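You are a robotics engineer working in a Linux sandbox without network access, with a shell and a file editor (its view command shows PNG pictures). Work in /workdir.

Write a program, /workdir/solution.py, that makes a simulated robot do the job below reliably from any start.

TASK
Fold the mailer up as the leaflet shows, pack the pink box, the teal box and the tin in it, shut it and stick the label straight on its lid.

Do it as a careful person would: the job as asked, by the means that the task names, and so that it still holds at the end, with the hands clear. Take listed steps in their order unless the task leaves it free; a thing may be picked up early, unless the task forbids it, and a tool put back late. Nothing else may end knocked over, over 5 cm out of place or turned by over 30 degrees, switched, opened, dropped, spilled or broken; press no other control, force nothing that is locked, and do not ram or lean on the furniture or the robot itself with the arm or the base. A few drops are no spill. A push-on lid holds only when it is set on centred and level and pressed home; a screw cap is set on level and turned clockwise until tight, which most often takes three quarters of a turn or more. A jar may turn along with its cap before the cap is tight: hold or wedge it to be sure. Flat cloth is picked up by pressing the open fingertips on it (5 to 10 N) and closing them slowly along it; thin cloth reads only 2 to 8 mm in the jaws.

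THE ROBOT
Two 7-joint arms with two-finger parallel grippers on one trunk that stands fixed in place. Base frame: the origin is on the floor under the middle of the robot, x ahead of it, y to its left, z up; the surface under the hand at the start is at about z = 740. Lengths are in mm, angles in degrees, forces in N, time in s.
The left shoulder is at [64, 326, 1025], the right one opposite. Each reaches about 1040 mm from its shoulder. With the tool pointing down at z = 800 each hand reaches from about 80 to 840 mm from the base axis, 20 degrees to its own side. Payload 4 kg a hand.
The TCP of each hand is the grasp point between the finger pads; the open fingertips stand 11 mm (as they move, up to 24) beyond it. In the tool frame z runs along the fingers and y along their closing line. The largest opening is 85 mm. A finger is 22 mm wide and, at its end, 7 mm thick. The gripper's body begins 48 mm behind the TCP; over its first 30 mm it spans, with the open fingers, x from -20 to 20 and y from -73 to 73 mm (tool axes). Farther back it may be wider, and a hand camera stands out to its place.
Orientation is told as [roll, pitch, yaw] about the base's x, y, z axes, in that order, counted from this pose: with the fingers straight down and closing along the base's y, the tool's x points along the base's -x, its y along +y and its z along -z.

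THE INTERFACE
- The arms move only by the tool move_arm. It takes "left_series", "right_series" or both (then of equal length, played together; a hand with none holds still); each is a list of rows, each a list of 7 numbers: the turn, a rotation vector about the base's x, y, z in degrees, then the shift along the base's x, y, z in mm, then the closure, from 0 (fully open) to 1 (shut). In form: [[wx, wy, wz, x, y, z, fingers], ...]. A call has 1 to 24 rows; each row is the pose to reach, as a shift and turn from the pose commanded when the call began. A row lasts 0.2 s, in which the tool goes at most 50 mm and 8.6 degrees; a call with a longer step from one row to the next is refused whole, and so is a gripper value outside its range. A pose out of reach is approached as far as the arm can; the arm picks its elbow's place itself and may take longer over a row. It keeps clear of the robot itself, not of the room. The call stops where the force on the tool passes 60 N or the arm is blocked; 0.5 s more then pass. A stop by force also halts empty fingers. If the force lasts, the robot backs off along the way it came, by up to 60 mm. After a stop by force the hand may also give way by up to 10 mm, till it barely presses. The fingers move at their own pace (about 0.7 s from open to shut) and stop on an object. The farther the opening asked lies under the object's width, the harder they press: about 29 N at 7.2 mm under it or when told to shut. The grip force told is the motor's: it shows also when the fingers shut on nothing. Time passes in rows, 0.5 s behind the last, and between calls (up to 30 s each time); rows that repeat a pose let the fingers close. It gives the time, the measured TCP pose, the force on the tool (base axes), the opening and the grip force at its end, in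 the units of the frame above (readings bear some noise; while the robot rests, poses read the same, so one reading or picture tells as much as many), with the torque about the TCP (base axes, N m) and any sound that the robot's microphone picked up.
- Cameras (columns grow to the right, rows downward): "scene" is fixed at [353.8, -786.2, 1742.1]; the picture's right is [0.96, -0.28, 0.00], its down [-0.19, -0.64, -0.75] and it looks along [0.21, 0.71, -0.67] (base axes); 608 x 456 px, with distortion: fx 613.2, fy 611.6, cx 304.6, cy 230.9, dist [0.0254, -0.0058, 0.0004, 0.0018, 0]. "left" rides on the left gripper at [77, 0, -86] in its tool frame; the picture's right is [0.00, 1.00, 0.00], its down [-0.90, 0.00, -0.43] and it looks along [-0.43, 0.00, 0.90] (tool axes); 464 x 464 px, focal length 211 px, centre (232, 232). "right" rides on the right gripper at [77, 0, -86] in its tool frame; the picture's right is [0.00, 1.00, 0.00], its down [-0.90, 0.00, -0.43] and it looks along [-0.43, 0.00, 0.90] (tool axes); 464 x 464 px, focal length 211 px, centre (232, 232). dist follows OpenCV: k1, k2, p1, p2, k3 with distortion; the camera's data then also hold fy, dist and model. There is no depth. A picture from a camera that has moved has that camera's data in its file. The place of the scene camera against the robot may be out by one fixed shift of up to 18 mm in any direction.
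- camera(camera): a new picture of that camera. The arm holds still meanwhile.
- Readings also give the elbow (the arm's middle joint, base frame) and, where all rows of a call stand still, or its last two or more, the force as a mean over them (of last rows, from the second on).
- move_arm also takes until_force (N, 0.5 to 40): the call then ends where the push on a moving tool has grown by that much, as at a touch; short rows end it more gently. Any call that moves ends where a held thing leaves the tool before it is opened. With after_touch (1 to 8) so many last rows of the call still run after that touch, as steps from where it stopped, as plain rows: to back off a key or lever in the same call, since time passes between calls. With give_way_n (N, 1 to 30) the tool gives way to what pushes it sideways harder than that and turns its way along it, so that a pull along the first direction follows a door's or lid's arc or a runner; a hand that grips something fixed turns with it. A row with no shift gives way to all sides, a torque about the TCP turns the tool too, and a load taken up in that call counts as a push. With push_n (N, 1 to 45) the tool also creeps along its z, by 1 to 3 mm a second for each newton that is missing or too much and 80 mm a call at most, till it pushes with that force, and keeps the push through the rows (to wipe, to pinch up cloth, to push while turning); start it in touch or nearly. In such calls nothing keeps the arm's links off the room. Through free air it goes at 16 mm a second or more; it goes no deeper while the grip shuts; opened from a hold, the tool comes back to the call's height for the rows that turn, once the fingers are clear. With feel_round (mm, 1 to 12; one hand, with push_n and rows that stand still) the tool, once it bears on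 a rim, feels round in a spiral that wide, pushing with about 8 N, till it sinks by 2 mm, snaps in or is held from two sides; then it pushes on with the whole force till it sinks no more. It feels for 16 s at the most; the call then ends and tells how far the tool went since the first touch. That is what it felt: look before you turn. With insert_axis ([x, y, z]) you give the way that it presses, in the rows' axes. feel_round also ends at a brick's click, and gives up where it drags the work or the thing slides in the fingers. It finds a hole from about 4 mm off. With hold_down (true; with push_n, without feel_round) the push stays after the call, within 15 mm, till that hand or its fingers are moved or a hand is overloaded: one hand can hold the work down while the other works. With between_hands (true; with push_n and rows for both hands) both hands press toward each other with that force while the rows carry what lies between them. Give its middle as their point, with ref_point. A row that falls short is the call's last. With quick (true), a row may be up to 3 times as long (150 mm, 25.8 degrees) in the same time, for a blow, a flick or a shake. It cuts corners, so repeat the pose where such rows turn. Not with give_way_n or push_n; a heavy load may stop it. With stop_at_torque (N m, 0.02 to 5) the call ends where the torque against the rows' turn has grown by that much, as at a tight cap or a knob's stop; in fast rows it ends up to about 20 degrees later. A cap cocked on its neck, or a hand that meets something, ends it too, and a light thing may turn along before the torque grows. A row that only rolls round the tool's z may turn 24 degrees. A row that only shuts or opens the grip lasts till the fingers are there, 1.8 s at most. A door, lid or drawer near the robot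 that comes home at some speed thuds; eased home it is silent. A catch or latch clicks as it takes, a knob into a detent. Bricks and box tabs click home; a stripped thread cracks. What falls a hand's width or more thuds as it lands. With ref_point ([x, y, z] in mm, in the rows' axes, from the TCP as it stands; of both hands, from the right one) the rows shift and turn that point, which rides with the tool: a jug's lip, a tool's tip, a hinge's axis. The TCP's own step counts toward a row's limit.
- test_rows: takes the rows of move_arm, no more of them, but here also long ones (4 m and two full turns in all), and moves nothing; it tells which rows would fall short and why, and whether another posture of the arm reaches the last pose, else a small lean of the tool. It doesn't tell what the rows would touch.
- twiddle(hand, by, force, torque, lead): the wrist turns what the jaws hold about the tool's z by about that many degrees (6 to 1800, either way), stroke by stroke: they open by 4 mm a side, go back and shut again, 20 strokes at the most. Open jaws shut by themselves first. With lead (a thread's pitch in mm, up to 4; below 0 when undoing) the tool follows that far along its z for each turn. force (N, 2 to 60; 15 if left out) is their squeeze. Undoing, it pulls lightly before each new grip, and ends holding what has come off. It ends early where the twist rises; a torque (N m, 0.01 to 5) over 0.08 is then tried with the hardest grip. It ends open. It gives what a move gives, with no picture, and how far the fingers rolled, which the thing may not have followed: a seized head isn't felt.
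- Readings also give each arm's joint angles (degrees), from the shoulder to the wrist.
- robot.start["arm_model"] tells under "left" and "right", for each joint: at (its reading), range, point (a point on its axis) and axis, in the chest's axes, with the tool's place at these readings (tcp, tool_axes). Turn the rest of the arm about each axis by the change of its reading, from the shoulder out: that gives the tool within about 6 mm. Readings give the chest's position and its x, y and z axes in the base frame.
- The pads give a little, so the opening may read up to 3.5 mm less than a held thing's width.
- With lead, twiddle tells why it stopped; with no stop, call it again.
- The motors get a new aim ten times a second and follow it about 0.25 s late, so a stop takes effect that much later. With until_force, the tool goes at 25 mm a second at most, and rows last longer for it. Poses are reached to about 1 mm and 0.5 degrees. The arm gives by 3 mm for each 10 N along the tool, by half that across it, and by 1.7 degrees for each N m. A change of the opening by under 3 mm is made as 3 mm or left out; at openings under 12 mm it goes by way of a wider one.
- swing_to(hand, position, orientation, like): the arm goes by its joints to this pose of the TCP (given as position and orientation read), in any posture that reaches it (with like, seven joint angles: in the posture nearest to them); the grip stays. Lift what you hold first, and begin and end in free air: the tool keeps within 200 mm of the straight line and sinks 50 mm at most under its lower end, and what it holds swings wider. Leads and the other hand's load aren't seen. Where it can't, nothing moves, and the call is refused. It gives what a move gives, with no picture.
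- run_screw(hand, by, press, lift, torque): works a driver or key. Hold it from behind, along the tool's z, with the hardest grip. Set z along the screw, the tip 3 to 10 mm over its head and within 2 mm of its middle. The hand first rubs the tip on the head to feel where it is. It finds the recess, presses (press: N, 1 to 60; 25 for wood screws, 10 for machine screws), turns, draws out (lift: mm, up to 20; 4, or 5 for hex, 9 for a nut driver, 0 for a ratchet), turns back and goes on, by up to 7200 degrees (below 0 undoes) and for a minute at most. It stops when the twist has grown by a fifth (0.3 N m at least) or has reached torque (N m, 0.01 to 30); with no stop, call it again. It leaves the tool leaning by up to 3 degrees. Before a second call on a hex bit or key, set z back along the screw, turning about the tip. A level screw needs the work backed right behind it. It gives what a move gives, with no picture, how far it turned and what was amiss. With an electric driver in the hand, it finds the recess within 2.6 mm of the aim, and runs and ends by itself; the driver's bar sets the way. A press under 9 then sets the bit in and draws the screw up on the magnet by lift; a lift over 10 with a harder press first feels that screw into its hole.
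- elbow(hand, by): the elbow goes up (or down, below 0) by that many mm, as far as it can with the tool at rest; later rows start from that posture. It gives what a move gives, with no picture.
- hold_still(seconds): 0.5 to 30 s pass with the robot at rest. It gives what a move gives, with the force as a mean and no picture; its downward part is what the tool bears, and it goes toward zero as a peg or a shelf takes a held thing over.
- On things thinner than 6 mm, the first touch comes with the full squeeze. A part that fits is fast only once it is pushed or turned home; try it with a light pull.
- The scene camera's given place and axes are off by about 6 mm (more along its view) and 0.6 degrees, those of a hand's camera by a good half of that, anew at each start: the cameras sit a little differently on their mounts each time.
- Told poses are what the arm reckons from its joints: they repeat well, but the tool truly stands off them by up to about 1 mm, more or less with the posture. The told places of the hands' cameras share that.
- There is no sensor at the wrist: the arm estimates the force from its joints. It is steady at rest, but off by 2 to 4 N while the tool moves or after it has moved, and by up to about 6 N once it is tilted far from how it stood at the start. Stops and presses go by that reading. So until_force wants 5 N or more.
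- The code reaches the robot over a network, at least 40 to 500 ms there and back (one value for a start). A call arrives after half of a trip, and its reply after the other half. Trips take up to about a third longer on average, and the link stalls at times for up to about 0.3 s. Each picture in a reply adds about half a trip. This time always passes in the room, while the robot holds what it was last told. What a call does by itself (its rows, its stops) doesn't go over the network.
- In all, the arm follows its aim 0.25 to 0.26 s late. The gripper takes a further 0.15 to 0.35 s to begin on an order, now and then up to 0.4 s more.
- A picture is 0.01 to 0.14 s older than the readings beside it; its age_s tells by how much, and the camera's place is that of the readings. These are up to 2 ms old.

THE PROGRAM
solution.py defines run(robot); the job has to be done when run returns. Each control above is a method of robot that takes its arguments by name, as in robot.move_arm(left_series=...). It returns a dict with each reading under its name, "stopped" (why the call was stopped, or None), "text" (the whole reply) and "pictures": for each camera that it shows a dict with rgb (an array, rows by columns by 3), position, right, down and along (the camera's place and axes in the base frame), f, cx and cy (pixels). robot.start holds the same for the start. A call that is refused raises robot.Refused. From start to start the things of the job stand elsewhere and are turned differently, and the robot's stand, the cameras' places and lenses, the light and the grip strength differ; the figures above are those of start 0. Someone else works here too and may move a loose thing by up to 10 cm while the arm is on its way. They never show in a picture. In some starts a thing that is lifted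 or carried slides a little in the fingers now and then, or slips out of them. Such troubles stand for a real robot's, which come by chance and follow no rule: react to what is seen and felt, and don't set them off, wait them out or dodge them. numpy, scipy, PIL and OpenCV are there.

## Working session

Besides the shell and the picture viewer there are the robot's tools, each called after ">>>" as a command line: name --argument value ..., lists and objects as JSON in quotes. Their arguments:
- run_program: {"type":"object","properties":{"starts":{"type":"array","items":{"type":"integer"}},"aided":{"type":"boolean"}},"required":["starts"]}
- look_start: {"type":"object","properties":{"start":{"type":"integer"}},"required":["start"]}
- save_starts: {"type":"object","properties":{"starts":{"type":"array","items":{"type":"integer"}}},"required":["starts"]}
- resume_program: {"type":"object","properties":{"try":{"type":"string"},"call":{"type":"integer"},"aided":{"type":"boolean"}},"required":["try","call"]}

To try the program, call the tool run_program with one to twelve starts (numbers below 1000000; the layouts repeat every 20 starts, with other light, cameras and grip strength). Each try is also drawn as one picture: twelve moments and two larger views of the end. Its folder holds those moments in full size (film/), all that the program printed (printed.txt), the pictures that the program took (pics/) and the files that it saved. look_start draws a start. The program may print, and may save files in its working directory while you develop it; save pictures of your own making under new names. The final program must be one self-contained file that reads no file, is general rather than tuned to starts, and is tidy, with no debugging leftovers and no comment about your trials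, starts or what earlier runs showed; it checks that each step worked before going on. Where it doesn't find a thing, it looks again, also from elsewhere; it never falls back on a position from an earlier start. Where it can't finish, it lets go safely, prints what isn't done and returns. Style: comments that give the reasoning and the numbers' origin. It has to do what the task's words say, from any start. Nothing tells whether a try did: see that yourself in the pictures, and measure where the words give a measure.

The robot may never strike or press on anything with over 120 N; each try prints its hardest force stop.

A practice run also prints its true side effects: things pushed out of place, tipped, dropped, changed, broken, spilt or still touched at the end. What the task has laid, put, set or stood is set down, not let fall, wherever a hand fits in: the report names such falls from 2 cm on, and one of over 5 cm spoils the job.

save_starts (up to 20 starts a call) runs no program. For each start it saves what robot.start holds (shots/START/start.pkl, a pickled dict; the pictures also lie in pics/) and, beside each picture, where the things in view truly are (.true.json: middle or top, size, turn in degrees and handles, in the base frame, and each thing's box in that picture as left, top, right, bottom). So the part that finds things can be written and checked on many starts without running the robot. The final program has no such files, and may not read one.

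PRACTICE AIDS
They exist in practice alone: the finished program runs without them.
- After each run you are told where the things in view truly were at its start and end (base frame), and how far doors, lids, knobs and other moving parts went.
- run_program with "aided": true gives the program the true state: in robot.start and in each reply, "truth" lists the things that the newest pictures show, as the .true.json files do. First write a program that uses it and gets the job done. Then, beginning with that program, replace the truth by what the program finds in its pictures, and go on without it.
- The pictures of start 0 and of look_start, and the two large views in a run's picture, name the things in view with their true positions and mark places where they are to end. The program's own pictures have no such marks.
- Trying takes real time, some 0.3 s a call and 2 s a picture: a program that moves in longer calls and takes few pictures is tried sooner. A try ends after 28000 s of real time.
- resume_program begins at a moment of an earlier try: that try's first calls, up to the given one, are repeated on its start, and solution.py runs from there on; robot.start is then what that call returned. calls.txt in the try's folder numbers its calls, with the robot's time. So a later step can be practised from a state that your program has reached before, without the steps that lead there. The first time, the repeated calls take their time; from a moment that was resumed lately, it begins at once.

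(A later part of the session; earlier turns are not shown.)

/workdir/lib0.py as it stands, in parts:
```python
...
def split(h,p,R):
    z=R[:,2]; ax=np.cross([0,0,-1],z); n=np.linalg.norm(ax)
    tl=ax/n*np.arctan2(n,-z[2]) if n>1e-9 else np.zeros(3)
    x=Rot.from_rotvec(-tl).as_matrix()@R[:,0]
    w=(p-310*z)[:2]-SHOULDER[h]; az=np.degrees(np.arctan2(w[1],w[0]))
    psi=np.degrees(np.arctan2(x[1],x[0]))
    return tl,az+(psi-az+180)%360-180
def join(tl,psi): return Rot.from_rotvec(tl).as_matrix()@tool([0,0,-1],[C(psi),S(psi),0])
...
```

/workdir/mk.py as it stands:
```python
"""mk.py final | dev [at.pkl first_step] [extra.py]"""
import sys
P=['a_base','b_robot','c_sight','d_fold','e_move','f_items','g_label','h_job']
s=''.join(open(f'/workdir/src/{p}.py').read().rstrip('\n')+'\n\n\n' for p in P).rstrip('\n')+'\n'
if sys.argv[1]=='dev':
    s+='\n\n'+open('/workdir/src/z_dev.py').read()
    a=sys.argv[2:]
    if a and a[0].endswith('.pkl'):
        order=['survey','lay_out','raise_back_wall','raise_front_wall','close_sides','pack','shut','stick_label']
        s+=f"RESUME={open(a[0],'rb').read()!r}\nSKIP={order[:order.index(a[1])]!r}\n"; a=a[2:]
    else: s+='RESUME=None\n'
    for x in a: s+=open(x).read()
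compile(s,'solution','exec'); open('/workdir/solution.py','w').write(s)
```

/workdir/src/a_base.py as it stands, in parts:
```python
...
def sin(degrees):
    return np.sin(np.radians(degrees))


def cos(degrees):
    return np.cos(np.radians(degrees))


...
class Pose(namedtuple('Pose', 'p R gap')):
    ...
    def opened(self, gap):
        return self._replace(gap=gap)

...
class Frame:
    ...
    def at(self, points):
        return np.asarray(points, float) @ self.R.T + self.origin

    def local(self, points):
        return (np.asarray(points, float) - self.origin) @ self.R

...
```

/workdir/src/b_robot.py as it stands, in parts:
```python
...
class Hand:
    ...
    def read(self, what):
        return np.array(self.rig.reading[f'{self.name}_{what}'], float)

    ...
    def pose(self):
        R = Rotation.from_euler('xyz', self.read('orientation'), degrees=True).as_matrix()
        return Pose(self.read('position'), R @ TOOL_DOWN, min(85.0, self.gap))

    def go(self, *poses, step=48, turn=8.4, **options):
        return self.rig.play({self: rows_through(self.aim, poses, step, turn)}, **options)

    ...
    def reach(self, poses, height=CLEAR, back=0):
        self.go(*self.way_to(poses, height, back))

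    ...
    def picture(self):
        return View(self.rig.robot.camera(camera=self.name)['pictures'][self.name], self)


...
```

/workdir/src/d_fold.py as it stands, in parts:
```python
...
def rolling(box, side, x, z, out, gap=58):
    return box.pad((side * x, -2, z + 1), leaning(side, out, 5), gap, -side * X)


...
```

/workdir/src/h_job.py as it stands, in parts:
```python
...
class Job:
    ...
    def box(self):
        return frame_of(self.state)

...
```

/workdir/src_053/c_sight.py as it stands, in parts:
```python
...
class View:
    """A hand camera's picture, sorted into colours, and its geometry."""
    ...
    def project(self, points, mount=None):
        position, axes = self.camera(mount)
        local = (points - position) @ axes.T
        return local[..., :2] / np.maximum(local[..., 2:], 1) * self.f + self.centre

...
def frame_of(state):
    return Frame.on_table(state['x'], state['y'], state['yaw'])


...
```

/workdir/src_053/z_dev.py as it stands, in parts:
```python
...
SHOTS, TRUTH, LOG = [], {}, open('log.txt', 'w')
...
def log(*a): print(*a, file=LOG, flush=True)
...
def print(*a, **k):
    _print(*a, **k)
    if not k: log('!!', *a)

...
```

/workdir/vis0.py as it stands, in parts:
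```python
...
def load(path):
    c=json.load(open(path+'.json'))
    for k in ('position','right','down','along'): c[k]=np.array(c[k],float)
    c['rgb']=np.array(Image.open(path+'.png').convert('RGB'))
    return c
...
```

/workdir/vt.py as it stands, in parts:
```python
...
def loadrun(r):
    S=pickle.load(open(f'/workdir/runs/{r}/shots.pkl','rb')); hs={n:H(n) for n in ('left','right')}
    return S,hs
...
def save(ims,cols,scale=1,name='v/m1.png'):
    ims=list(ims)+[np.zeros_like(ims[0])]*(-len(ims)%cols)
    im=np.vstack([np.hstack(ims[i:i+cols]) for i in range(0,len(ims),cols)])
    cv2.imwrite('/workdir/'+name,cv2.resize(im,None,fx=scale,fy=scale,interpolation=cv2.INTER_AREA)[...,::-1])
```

View /workdir/runs/054_start18/film.png

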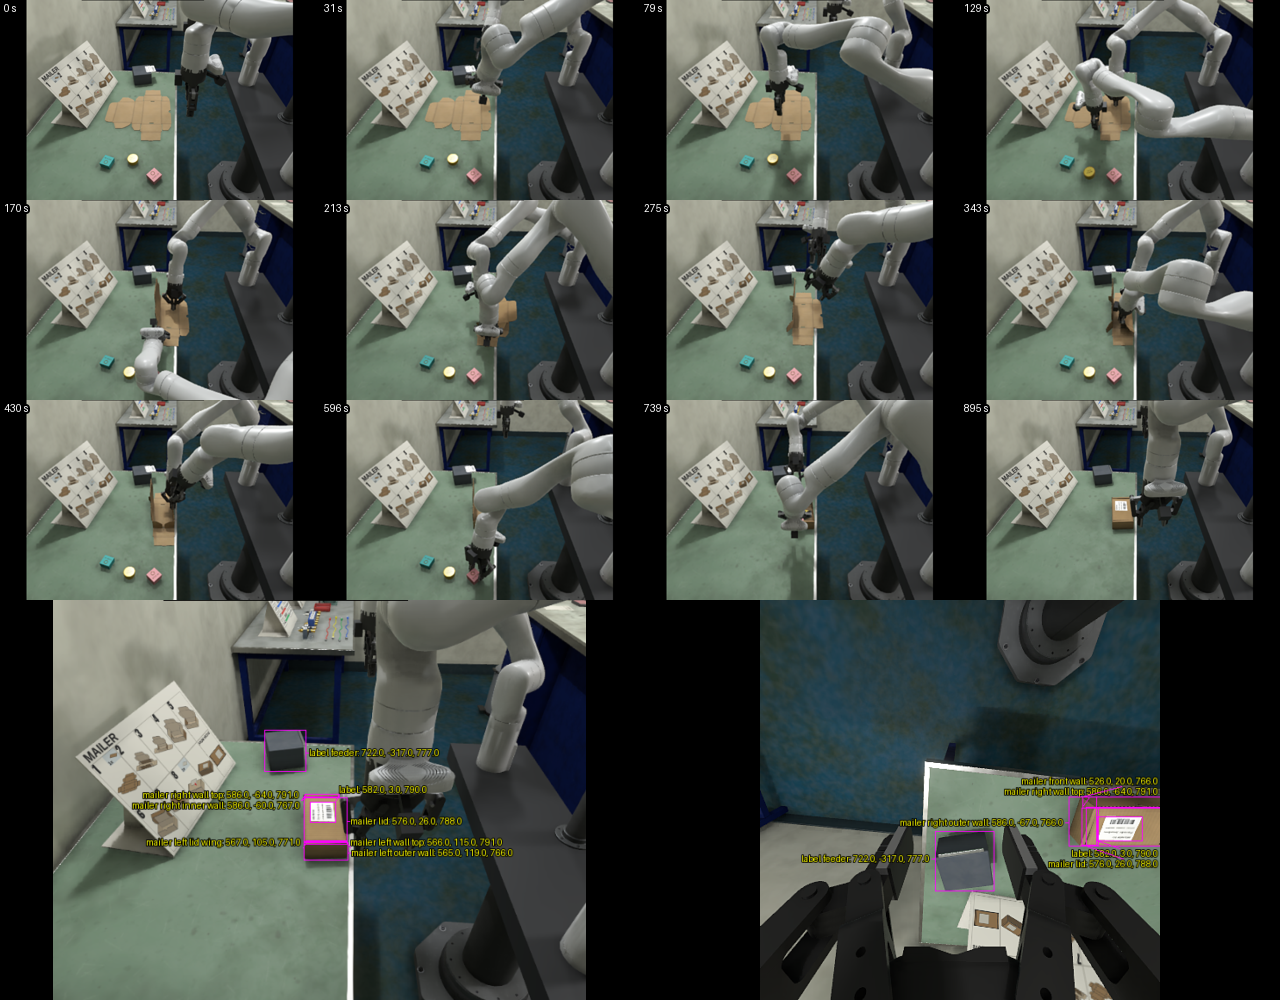

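```bash
cd /workdir && ls runs/054_start18 runs/054_start18/film; ls runs/054_start18/pics | wc -l; ls runs/054_start18/pics | tail -12; sed -n 154,168p runs/054_start1/calls.txt | cut -c1-220; cat mont.py | head -30
```

```text
runs/054_start18:
at_135.pkl
at_168.pkl
at_19.pkl
at_203.pkl
at_236.pkl
at_286.pkl
at_47.pkl
at_72.pkl
calls.txt
film
film.png
log.txt
pics
printed.txt
shots.pkl
solution.py

runs/054_start18/film:
00_0s.png
01_31s.png
02_79s.png
03_129s.png
04_170s.png
05_213s.png
06_275s.png
07_343s.png
08_430s.png
09_596s.png
10_739s.png
11_895s.png
126
333_right.json
333_right.png
348_left.json
348_left.png
358_left.json
358_left.png
359_right.json
359_right.png
366_left.json
366_left.png
367_right.json
367_right.png
154 454.4 s move_arm
155 454.6 s camera
156 456.3 s move_arm
157 464.0 s swing_to
158 466.5 s move_arm
159 471.0 s move_arm
160 477.9 s move_arm
161 479.0 s move_arm
162 481.7 s move_arm
163 483.4 s move_arm
164 484.7 s move_arm
165 486.2 s move_arm
166 487.7 s move_arm
167 487.9 s camera
168 490.8 s move_arm
import sys
from PIL import Image, ImageDraw
def mont(files, out, cols, scale=1.0, labels=None):
    ims=[Image.open(f).convert('RGB') if isinstance(f,str) else f for f in files]
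    ims=[i.resize((int(i.width*scale),int(i.height*scale)),Image.LANCZOS) for i in ims]
    w=max(i.width for i in ims); h=max(i.height for i in ims)
    rows=(len(ims)+cols-1)//cols
    M=Image.new('RGB',(w*cols,h*rows))
    d=ImageDraw.Draw(M)
    for k,i in enumerate(ims):
        M.paste(i,((k%cols)*w,(k//cols)*h))
        t=labels[k] if labels else (files[k][-28:] if isinstance(files[k],str) else str(k))
        d.text(((k%cols)*w+3,(k//cols)*h+3),t,fill=(255,255,0))
    M.save(out)
if __name__=='__main__':
    mont(sys.argv[4:],sys.argv[1],int(sys.argv[2]),float(sys.argv[3]))
```

```bash
cd /workdir && cat > sp.py <<'EOF'
"""sp.py run n1 n2 ... : montage of the shots taken at (or just before) these calls, cropped on the mailer"""
from vt import *
r=sys.argv[1]; S,hs=loadrun(r); ims=[]
for a in sys.argv[2:]:
    s=[s for s in S if s['n']<=int(a)][-1]; v=View(s['pic'],hs[s['cam']]); t=s['truth'].get('mailer')
    st=s.get('state') or next((x['state'] for x in S if x['n']>=s['n'] and 'state' in x),None) or [x['state'] for x in S if 'state' in x][-1]
    c=v.project(frame_of(st).at((0,10,35))); im=cv2.resize(s['pic']['rgb'],None,fx=2,fy=2,interpolation=cv2.INTER_CUBIC)
    im=cv2.getRectSubPix(im,(420,340),tuple(np.clip(c,(210,170),(718,758)).astype(float).tolist())); cv2.putText(im,f"{s['n']} {s['cam']}",(4,14),0,0.5,(255,255,0),1); ims.append(im)
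save(ims,3)
EOF
python3 sp.py 054_start18 319 320 213 225 235 285; cp v/m1.png v/m2.png; python3 sp.py 054_start1 155 167 178
```

```text
(no output)
```

View /workdir/v/m2.png

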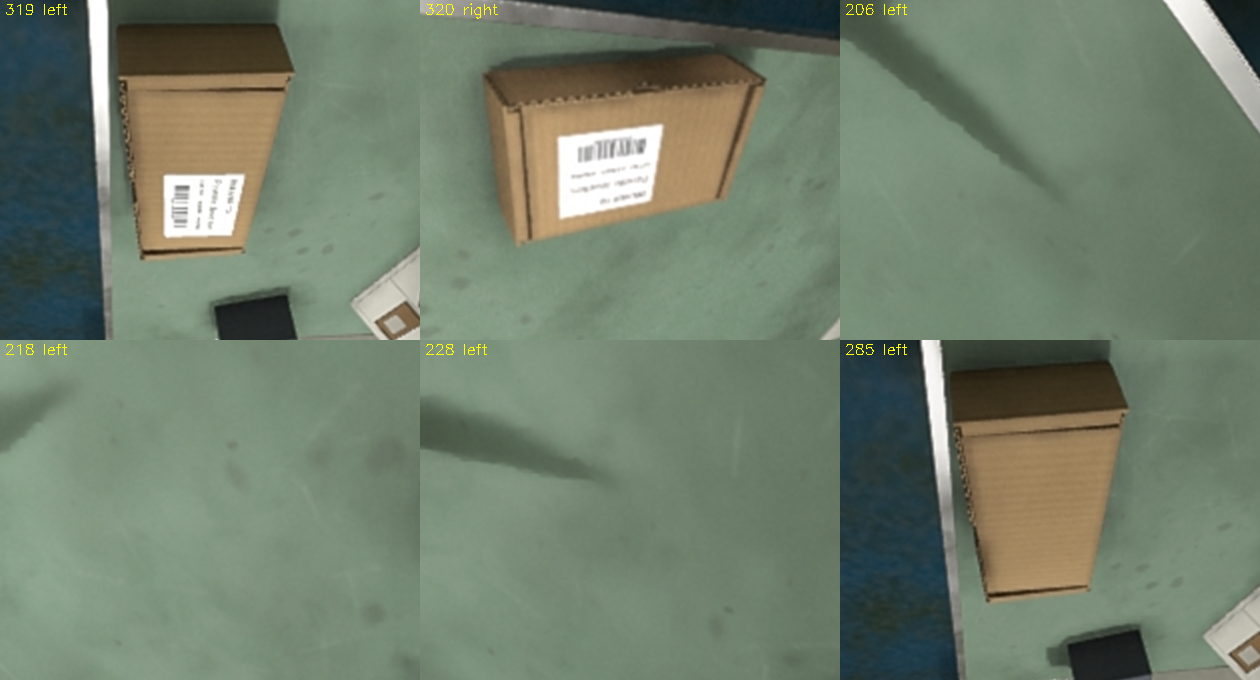

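```bash
cd /workdir && python3 - <<'EOF'
import cv2,pickle,numpy as np,glob,json
a=cv2.imread('v/m1.png')
# leaflet: find the hand picture that shows most white
best=[]
for r in ('054_start1','054_start18','054_start6'):
    for s in pickle.load(open(f'runs/{r}/shots.pkl','rb')):
        im=s['pic']['rgb'].astype(int); w=((im.min(2)>170)).sum(); best.append((w,r,s['n'],s['pic']['rgb']))
best.sort(key=lambda b:-b[0]); print([b[:3] for b in best[:4]])
b=np.hstack([cv2.resize(x[3][...,::-1],(630,630),interpolation=cv2.INTER_CUBIC) for x in best[:2]])
cv2.imwrite('v/m1.png',np.vstack([a,b]))
for t in json.load(open(sorted(glob.glob('shots/18/pics/*scene.true.json'))[0])):
    if 'mailer' not in t['name'] or t['name'] in('mailer','mailer inside top'): print({k:v for k,v in t.items() if k!='box'})
EOF
```

```text
[(np.int64(19850), '054_start18', 180), (np.int64(18311), '054_start18', 319), (np.int64(17112), '054_start18', 147), (np.int64(15671), '054_start18', 236)]Traceback (most recent call last):
  File "<stdin>", line 12, in <module>
TypeError: string indices must be integers, not 'str'
```

View /workdir/v/m1.png

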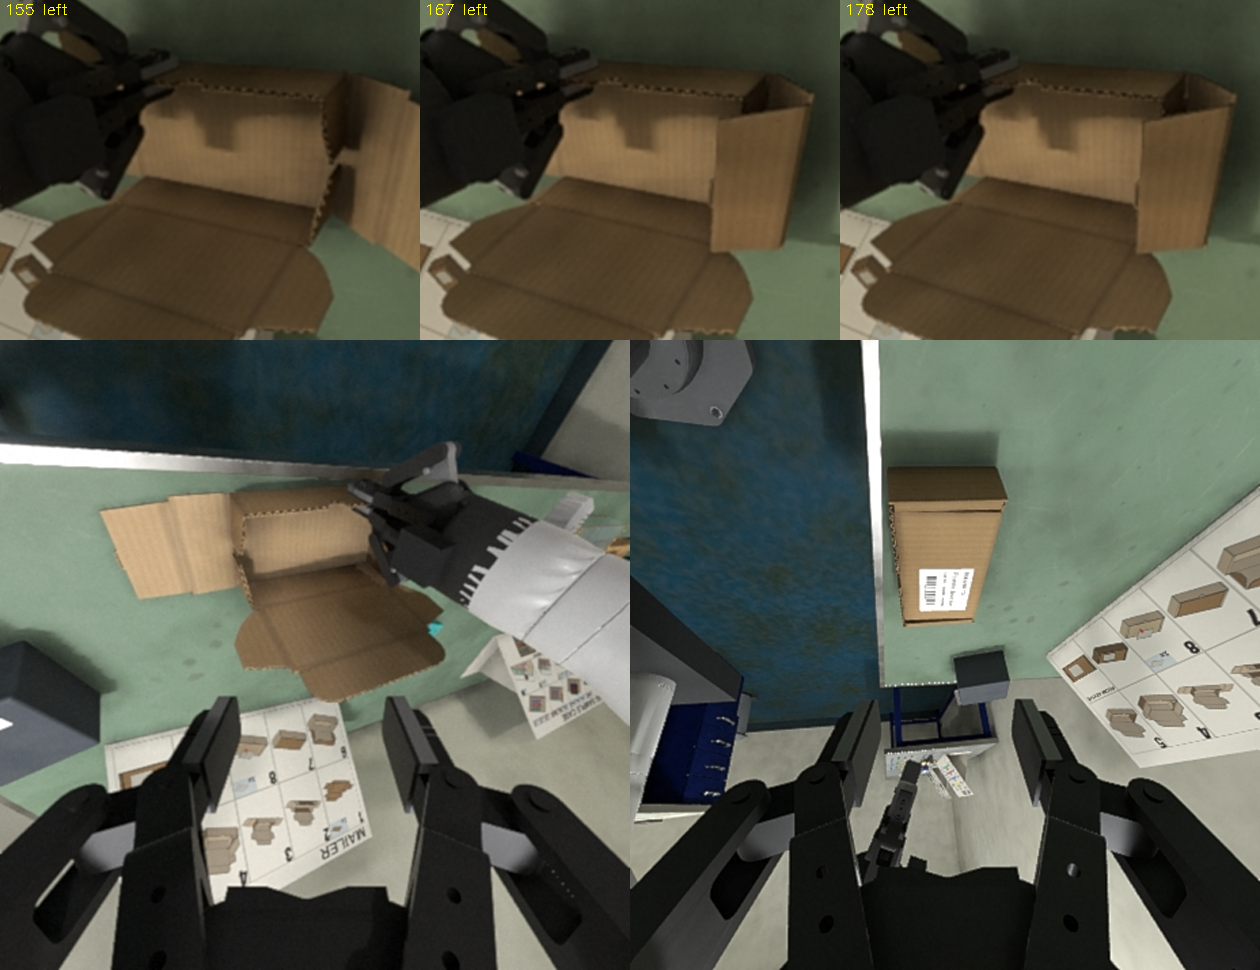

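```bash
cd /workdir && ls v | head -40; python3 - <<'EOF'
import cv2,numpy as np,glob,json
fs=glob.glob('runs/00[2-5]_*/pics/*.png'); b=sorted(((int((cv2.imread(f).min(2)>150).sum()),f) for f in fs if 'scene' not in f),reverse=True)[:6]; print(b)
cv2.imwrite('v/m1.png',np.hstack([cv2.resize(cv2.imread(f),(640,640),interpolation=cv2.INTER_CUBIC) for _,f in b[:2]]))
d=json.load(open(sorted(glob.glob('shots/18/pics/*scene.true.json'))[0])); print(type(d),list(d)[:8])
for k,v in d.items():
    if isinstance(v,list):
        for t in v:
            if isinstance(t,dict) and ('mailer' not in t.get('name','') or t['name'] in('mailer','mailer inside top')): print(k,{a:b for a,b in t.items() if a!='box'})
EOF
```

```text
a.png
leaf.png
m.png
m1.png
m2.png
[(59524, 'runs/004_start0/pics/017_left.png'), (58621, 'runs/004_start0/pics/019_left.png'), (36334, 'runs/005_start18/pics/004_left.png'), (33619, 'runs/003_start0/pics/012_right.png'), (33591, 'runs/005_start18/pics/006_left.png'), (30152, 'runs/003_start0/pics/005_right.png')]
<class 'dict'> ['time_s', 'things']
things {'name': 'mailer', 'centre': [630.0, -2.0, 741.0], 'size': [186.0, 99.0, 3.0], 'yaw': -86.0, 'tilt': 0, 'foot_top_z': [740.0, 743.0]}
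things {'name': 'pink box', 'centre': [584.0, 373.0, 752.0], 'size': [42.0, 42.0, 24.0], 'yaw': -131.0, 'tilt': 0, 'foot_top_z': [740.0, 764.0]}
things {'name': 'teal box', 'centre': [775.0, 326.0, 752.0], 'size': [42.0, 42.0, 24.0], 'yaw': -16.0, 'tilt': 0, 'foot_top_z': [740.0, 764.0]}
things {'name': 'tin', 'centre': [676.0, 306.0, 750.0], 'size': [44.0, 44.0, 21.0], 'yaw': -158.0, 'tilt': 0, 'foot_top_z': [740.0, 761.0]}
things {'name': 'label', 'centre': [673.0, -331.0, 816.0], 'size': [76.0, 60.0, 0.0], 'yaw': -74.0, 'tilt': 0, 'foot_top_z': [815.0, 816.0]}
```

View /workdir/v/m1.png

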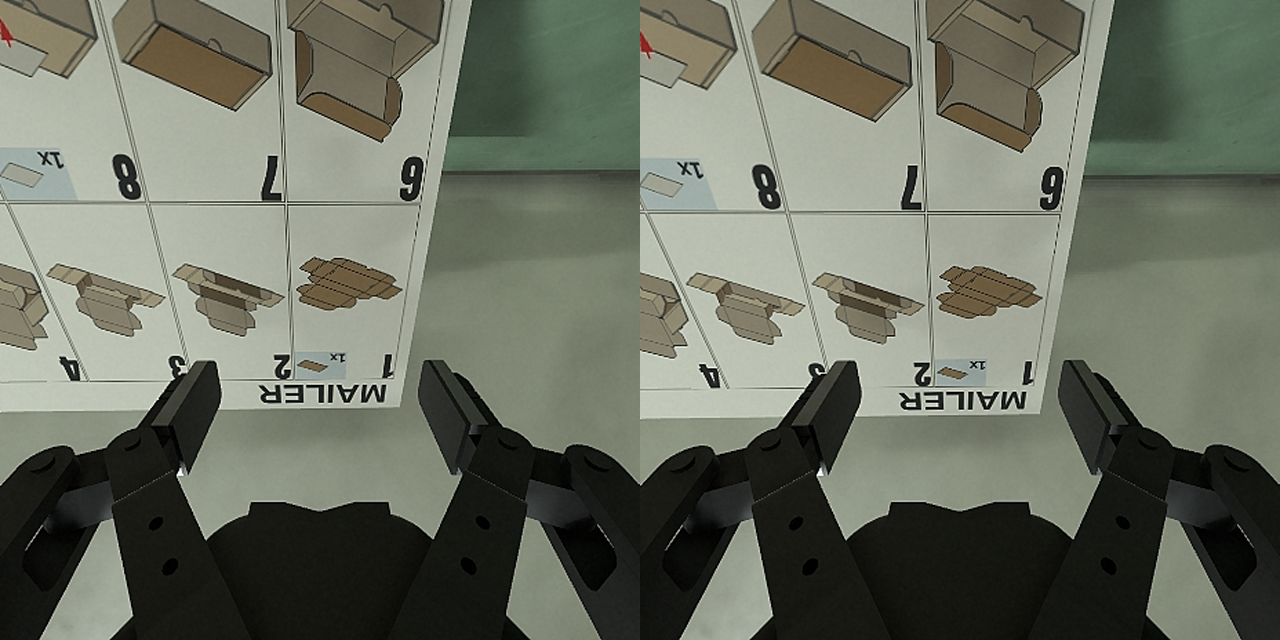

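```bash
cd /workdir && python3 - <<'EOF'
import cv2,numpy as np,glob
fs=[f for f in sorted(glob.glob('runs/004_start0/pics/01[4-9]*.png')+glob.glob('runs/004_start0/pics/02*.png')) if 'right' in f]; print(fs)
l=cv2.imread('v/leaf.png'); print(l.shape)
ims=[cv2.resize(l,(int(l.shape[1]*600/l.shape[0]),600))]+[cv2.resize(cv2.imread(f)[::-1,::-1],(600,600),interpolation=cv2.INTER_CUBIC) for f in fs[:1]]
cv2.imwrite('v/m1.png',np.hstack(ims))
EOF
```

```text
[]
(1069, 1512, 3)
```

View /workdir/v/m1.png

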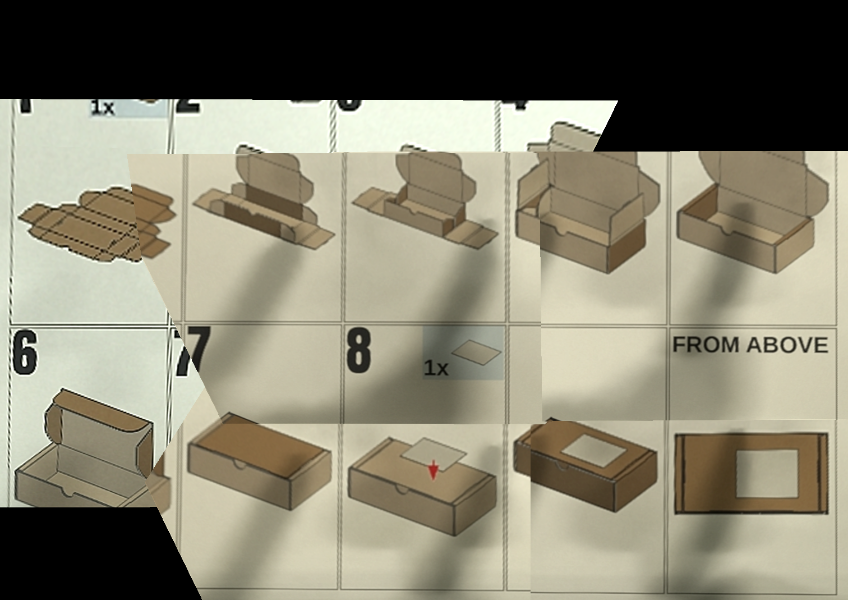

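```bash
cd /workdir && cat > x_roll.py <<'EOF'

def tv(*names): return ' '.join(f"{''.join(w[0] for w in n.split())}={TRUTH.get('mailer '+n,{}).get('now',float('nan')):.0f}" for n in names)
def roll_side(rig, box, side):
    hand = rig.hands[side]; sn='left' if side<0 else 'right'
    def rep(tag):
        t=TRUTH['mailer']; log('    ',tag,tv(f'{sn} outer wall',f'{sn} wall top',f'{sn} inner wall',f'{sn} front ear',f'{sn} back ear','front wall','back wall'),box.local(t['centre']).round(1),t.get('tilt'),'F',(hand.read('contact_force')@box.R).round(0),'gap',hand.gap,'off',((hand.pose.p-hand.aim.p)@box.R).round(1))
    def behind(angle):
        return rolling(box, side, 99.7 + 92 * cos(angle) + 1.5 * sin(angle), 92 * sin(angle) - 1.5 * cos(angle) - 1.5, 25)
    up = [behind(angle) for angle in (33, 42, 52, 62, 72, 82, 90)]
    over = [rolling(box, side, *key) for key in ((80, 88, 25), (64, 77, 25), (57, 67, 22), (57, 56, 18), (58, 46, 12), (60, 36, 6), (61, 23, 0))]
    hand.reach([rolling(box, side, 200, 46, 25), *up, *over], 130)
    hand.go(*up, step=8); rep('up')
    for i,p in enumerate(over): hand.go(p, step=6, turn=4); rep(i)
    hand.go(*[over[-1].opened(38)] * 3); rep(38)
    hand.go(*[over[-1].opened(0)] * 5); rep(0)
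    hand.picture(); rig.hands[-side].picture(); rep('pic')
    raise SystemError
EOF
python3 - <<'EOF'
import pickle
d=pickle.load(open('/workdir/runs/054_start1/at_136.pkl','rb')); print(d['aims'][0])
EOF
python3 mk.py dev runs/054_start1/at_136.pkl close_sides x_roll.py
```

```text
(array([525.68807453, 162.64112802, 995.        ]), array([[-0.93406254,  0.07444621,  0.3492634 ],
       [-0.09834813,  0.88658139, -0.45199678],
       [-0.34329988, -0.45654266, -0.82080082]]), 60)
```

>>> resume_program --try "054_start1" --call 136 --aided true

```text
start 1: the program ran to its end; ended at 484 s after 34 calls; force stops 0; side effects: rp mailer front is still touched; rp mailer left side is still touched; rp mailer left inner is still touched; picture: runs/055_start1/film.png
truly, at the start (base frame, mm): mailer middle [535.0, -51.0, 741.0], turned 49.0 degrees; pink box middle [531.0, 247.0, 752.0], turned -129.0 degrees; mailer inside top [532.0, -48.0, 743.0], turned 49.0 degrees; teal box middle [380.0, 207.0, 752.0], turned 8.0 degrees; tin middle [755.0, 283.0, 750.0], turned -36.0 degrees; label middle [570.0, -342.0, 816.0], turned -90.0 degrees; mailer right lid wing middle [489.0, 121.0, 741.0], turned to 0.0 degrees (shut 90.0, open 0.0); mailer left wall top middle [439.0, -161.0, 741.0], turned to 0.0 degrees (shut 90.0, open 0.0); mailer left inner wall middle [421.0, -181.0, 741.0], turned to 0.0 degrees (shut 90.0, open 0.0); mailer left outer wall middle [457.0, -140.0, 741.0], turned to -0.0 degrees (shut 90.0, open 0.0); mailer left back ear middle [407.0, -87.0, 741.0], turned to 0.0 degrees (shut 90.0, open 0.0); mailer left front ear middle [516.0, -182.0, 741.0], turned to -0.0 degrees (shut 90.0, open 0.0); mailer right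 back ear middle [553.0, 81.0, 741.0], turned to 0.0 degrees (shut 90.0, open 0.0); mailer tuck flap middle [373.0, 91.0, 741.0], turned to -0.0 degrees (shut 90.0, open 0.0); mailer lid middle [424.0, 46.0, 741.0], turned to -0.0 degrees (shut 90.0, open 0.0); mailer left lid wing middle [358.0, -29.0, 741.0], turned to 0.0 degrees (shut 90.0, open 0.0)
truly, at the end (base frame, mm): mailer middle [574.0, 35.0, 741.0], turned -86.0 degrees; pink box middle [530.0, 385.0, 752.0], turned -129.0 degrees; mailer inside top [578.0, 35.0, 743.0], turned -86.0 degrees; teal box middle [432.0, 386.0, 752.0], turned 8.0 degrees; label middle [570.0, -342.0, 816.0], turned -90.0 degrees; mailer left wall top middle [568.0, 124.0, 792.0], turned to 70.4 degrees (shut 90.0, open 0.0); mailer left inner wall middle [568.0, 121.0, 769.0], turned to 109.7 degrees (shut 90.0, open 0.0); mailer left outer wall middle [568.0, 128.0, 766.0], turned to 90.2 degrees (shut 90.0, open 0.0); mailer left front ear middle [540.0, 123.0, 765.0], turned to 89.7 degrees (shut 90.0, open 0.0); mailer front wall middle [525.0, 32.0, 766.0], turned to 89.7 degrees (shut 90.0, open 0.0); mailer right front ear middle [517.0, -75.0, 764.0], turned to -42.7 degrees (shut 90.0, open 0.0); mailer left lid wing middle [623.0, 138.0, 839.0], turned to 0.1 degrees (shut 90.0, open 0.0); mailer right outer wall middle [582.0, -83.0, 742.0], turned to 0.5 degrees (shut 90.0, open 0.0); mailer back wall middle [625.0, 38.0, 766.0], turned to 86.2 degrees (shut 90.0, open 0.0); mailer lid middle [630.0, 38.0, 838.0], turned to 0.3 degrees (shut 90.0, open 0.0); mailer right wall top middle [584.0, -111.0, 742.0], turned to 0.1 degrees (shut 90.0, open 0.0)
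truly, parts that move: mailer right lid wing turns from 90 (shut) to 0 (open) degrees: 0 at the start, 0 to 0 on the way, 0 at the end; mailer left wall top turns from 90 (shut) to 0 (open) degrees: 0 at the start, -0.7 to 98.4 on the way, 70.4 at the end; mailer left inner wall turns from 90 (shut) to 0 (open) degrees: 0 at the start, 0 to 109.8 on the way, 109.7 at the end; mailer left outer wall turns from 90 (shut) to 0 (open) degrees: -0 at the start, -1.7 to 90.5 on the way, 90.2 at the end; mailer left back ear turns from 90 (shut) to 0 (open) degrees: 0 at the start, -75.7 to 145.9 on the way, 89.7 at the end; mailer left front ear turns from 90 (shut) to 0 (open) degrees: -0 at the start, -76.7 to 149.2 on the way, 89.7 at the end; mailer right back ear turns from 90 (shut) to 0 (open) degrees: 0 at the start, -75.6 to 0.1 on the way, -31.4 at the end; mailer tuck flap turns from 90 (shut) to 0 (open) degrees: -0 at the start, -0 to 0.4 on the way, 0.3 at the end
nner), 90), [side])
              ^^^^^^^^^^^^^^^^^^^^^^^^^^^^^^^^^^^^^^^^^^^^^^^^^^^^^^^^^^^^^^^^^^^^^^^^^^^^^^^^
  File "solution.py", line 1432, in fold
    went_well = self.attempt(what, act, sides)
  File "solution.py", line 1719, in g
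    r = f(*a, **k)
  File "solution.py", line 1421, in attempt
    act()
    ~~~^^
  File "solution.py", line 1564, in <lambda>
    self.fold('roll the side wall', lambda: roll_side(rig, self.box, side),
                                            ~~~~~~~~~^^^^^^^^^^^^^^^^^^^^^
  File "solution.py", line 1805, in roll_side
    raise SystemError
SystemError
```

```bash
cd /workdir; cat runs/055_start1/log.txt | cut -c1-200 | head -40
```

```text
== close_side (-1,) #0 t=399
hold the front wall #0
   grip the front wall 2.9
fold the ears in #2
  look #12 t=437 q=0.65 573,34,-86 err 1.4,-1.0,0.5  lfe=83(84) lbe=84(83?) rfe=-1(-43) rbe=-1(-38)
lift the side flap #12
  look #19 t=454 q=0.74 574,35,-86 err 1.0,-1.9,0.2  low=36(20?) rfe=-1(-43) rbe=-1(-31)
roll the side wall #19
   swing left #21
     up low=87 lwt=5 liw=4 lfe=89 lbe=89 fw=90 bw=86 [-2.  -0.9  2. ] 0 F [-2. -0. -1.] gap 57.3 off [-0.7 -0.1 -0.2]
     0 low=90 lwt=14 liw=12 lfe=90 lbe=90 fw=90 bw=86 [-2.  -0.9  1. ] 0 F [-3. -0.  0.] gap 57.6 off [-0.5  0.4 -0.2]
     1 low=90 lwt=39 liw=13 lfe=90 lbe=90 fw=90 bw=86 [-2.  -0.9  1. ] 0 F [-2. -1. -0.] gap 57.6 off [ 0.  -0.1 -0. ]
     2 low=90 lwt=57 liw=12 lfe=90 lbe=90 fw=90 bw=86 [-2.  -0.9  1. ] 0 F [-2. -1.  0.] gap 57.3 off [-0.4 -0.2  0.1]
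     3 low=88 lwt=75 liw=12 lfe=89 lbe=89 fw=90 bw=86 [-2.  -0.9  1. ] 0 F [-0.  1.  1.] gap 57.6 off [-0.3  0.1  0.4]
     4 low=87 lwt=92 liw=10 lfe=89 lbe=89 fw=90 bw=86 [-2.  -0.9  1. ] 0 F [-0. -1.  2.] gap 57.6 off [ 0.1 -0.5 -0.4]
     5 low=87 lwt=98 liw=16 lfe=89 lbe=89 fw=90 bw=86 [-2.  -0.9  1. ] 0 F [-1.  1.  2.] gap 57.9 off [0.7 0.  1.2]
     6 low=88 lwt=98 liw=37 lfe=89 lbe=89 fw=90 bw=86 [-2.  -0.9  1. ] 0 F [ 1. -1.  2.] gap 57.6 off [-0.3 -0.5 -0.2]
     38 low=88 lwt=98 liw=48 lfe=89 lbe=89 fw=90 bw=86 [-3.  -0.8  1. ] 0 F [ 2. -1.  0.] gap 39.0 off [ 0.9 -1.1 -0.6]
     0 low=90 lwt=70 liw=110 lfe=90 lbe=90 fw=90 bw=86 [-2.  -0.9  1. ] 0 F [-5. -0.  1.] gap 9.6 off [-1.7 -0.3  0.6]
     pic low=90 lwt=70 liw=110 lfe=90 lbe=90 fw=90 bw=86 [-2.  -0.9  1. ] 0 F [-5. -0.  1.] gap 9.6 off [-1.7 -0.3  0.6]
Traceback (most recent call last):
  File "solution.py", line 1782, in run
    try: _run(spy)
         ~~~~^^^^^
  File "solution.py", line 1662, in run
    steps[0][1]()
    ~~~~~~~~~~~^^
  File "solution.py", line 1572, in close_sides
    self.close_side(side)
    ~~~~~~~~~~~~~~~^^^^^^
  File "solution.py", line 1719, in g
    r = f(*a, **k)
  File "solution.py", line 1564, in close_side
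    self.fold('roll the side wall', lambda: roll_side(rig, self.box, side),
    ~~~~~~~~~^^^^^^^^^^^^^^^^^^^^^^^^^^^^^^^^^^^^^^^^^^^^^^^^^^^^^^^^^^^^^^
  File "solution.py", line 1432, in fold
    went_well = self.attempt(what, act, sides)
  File "solution.py", line 1719, in g
```

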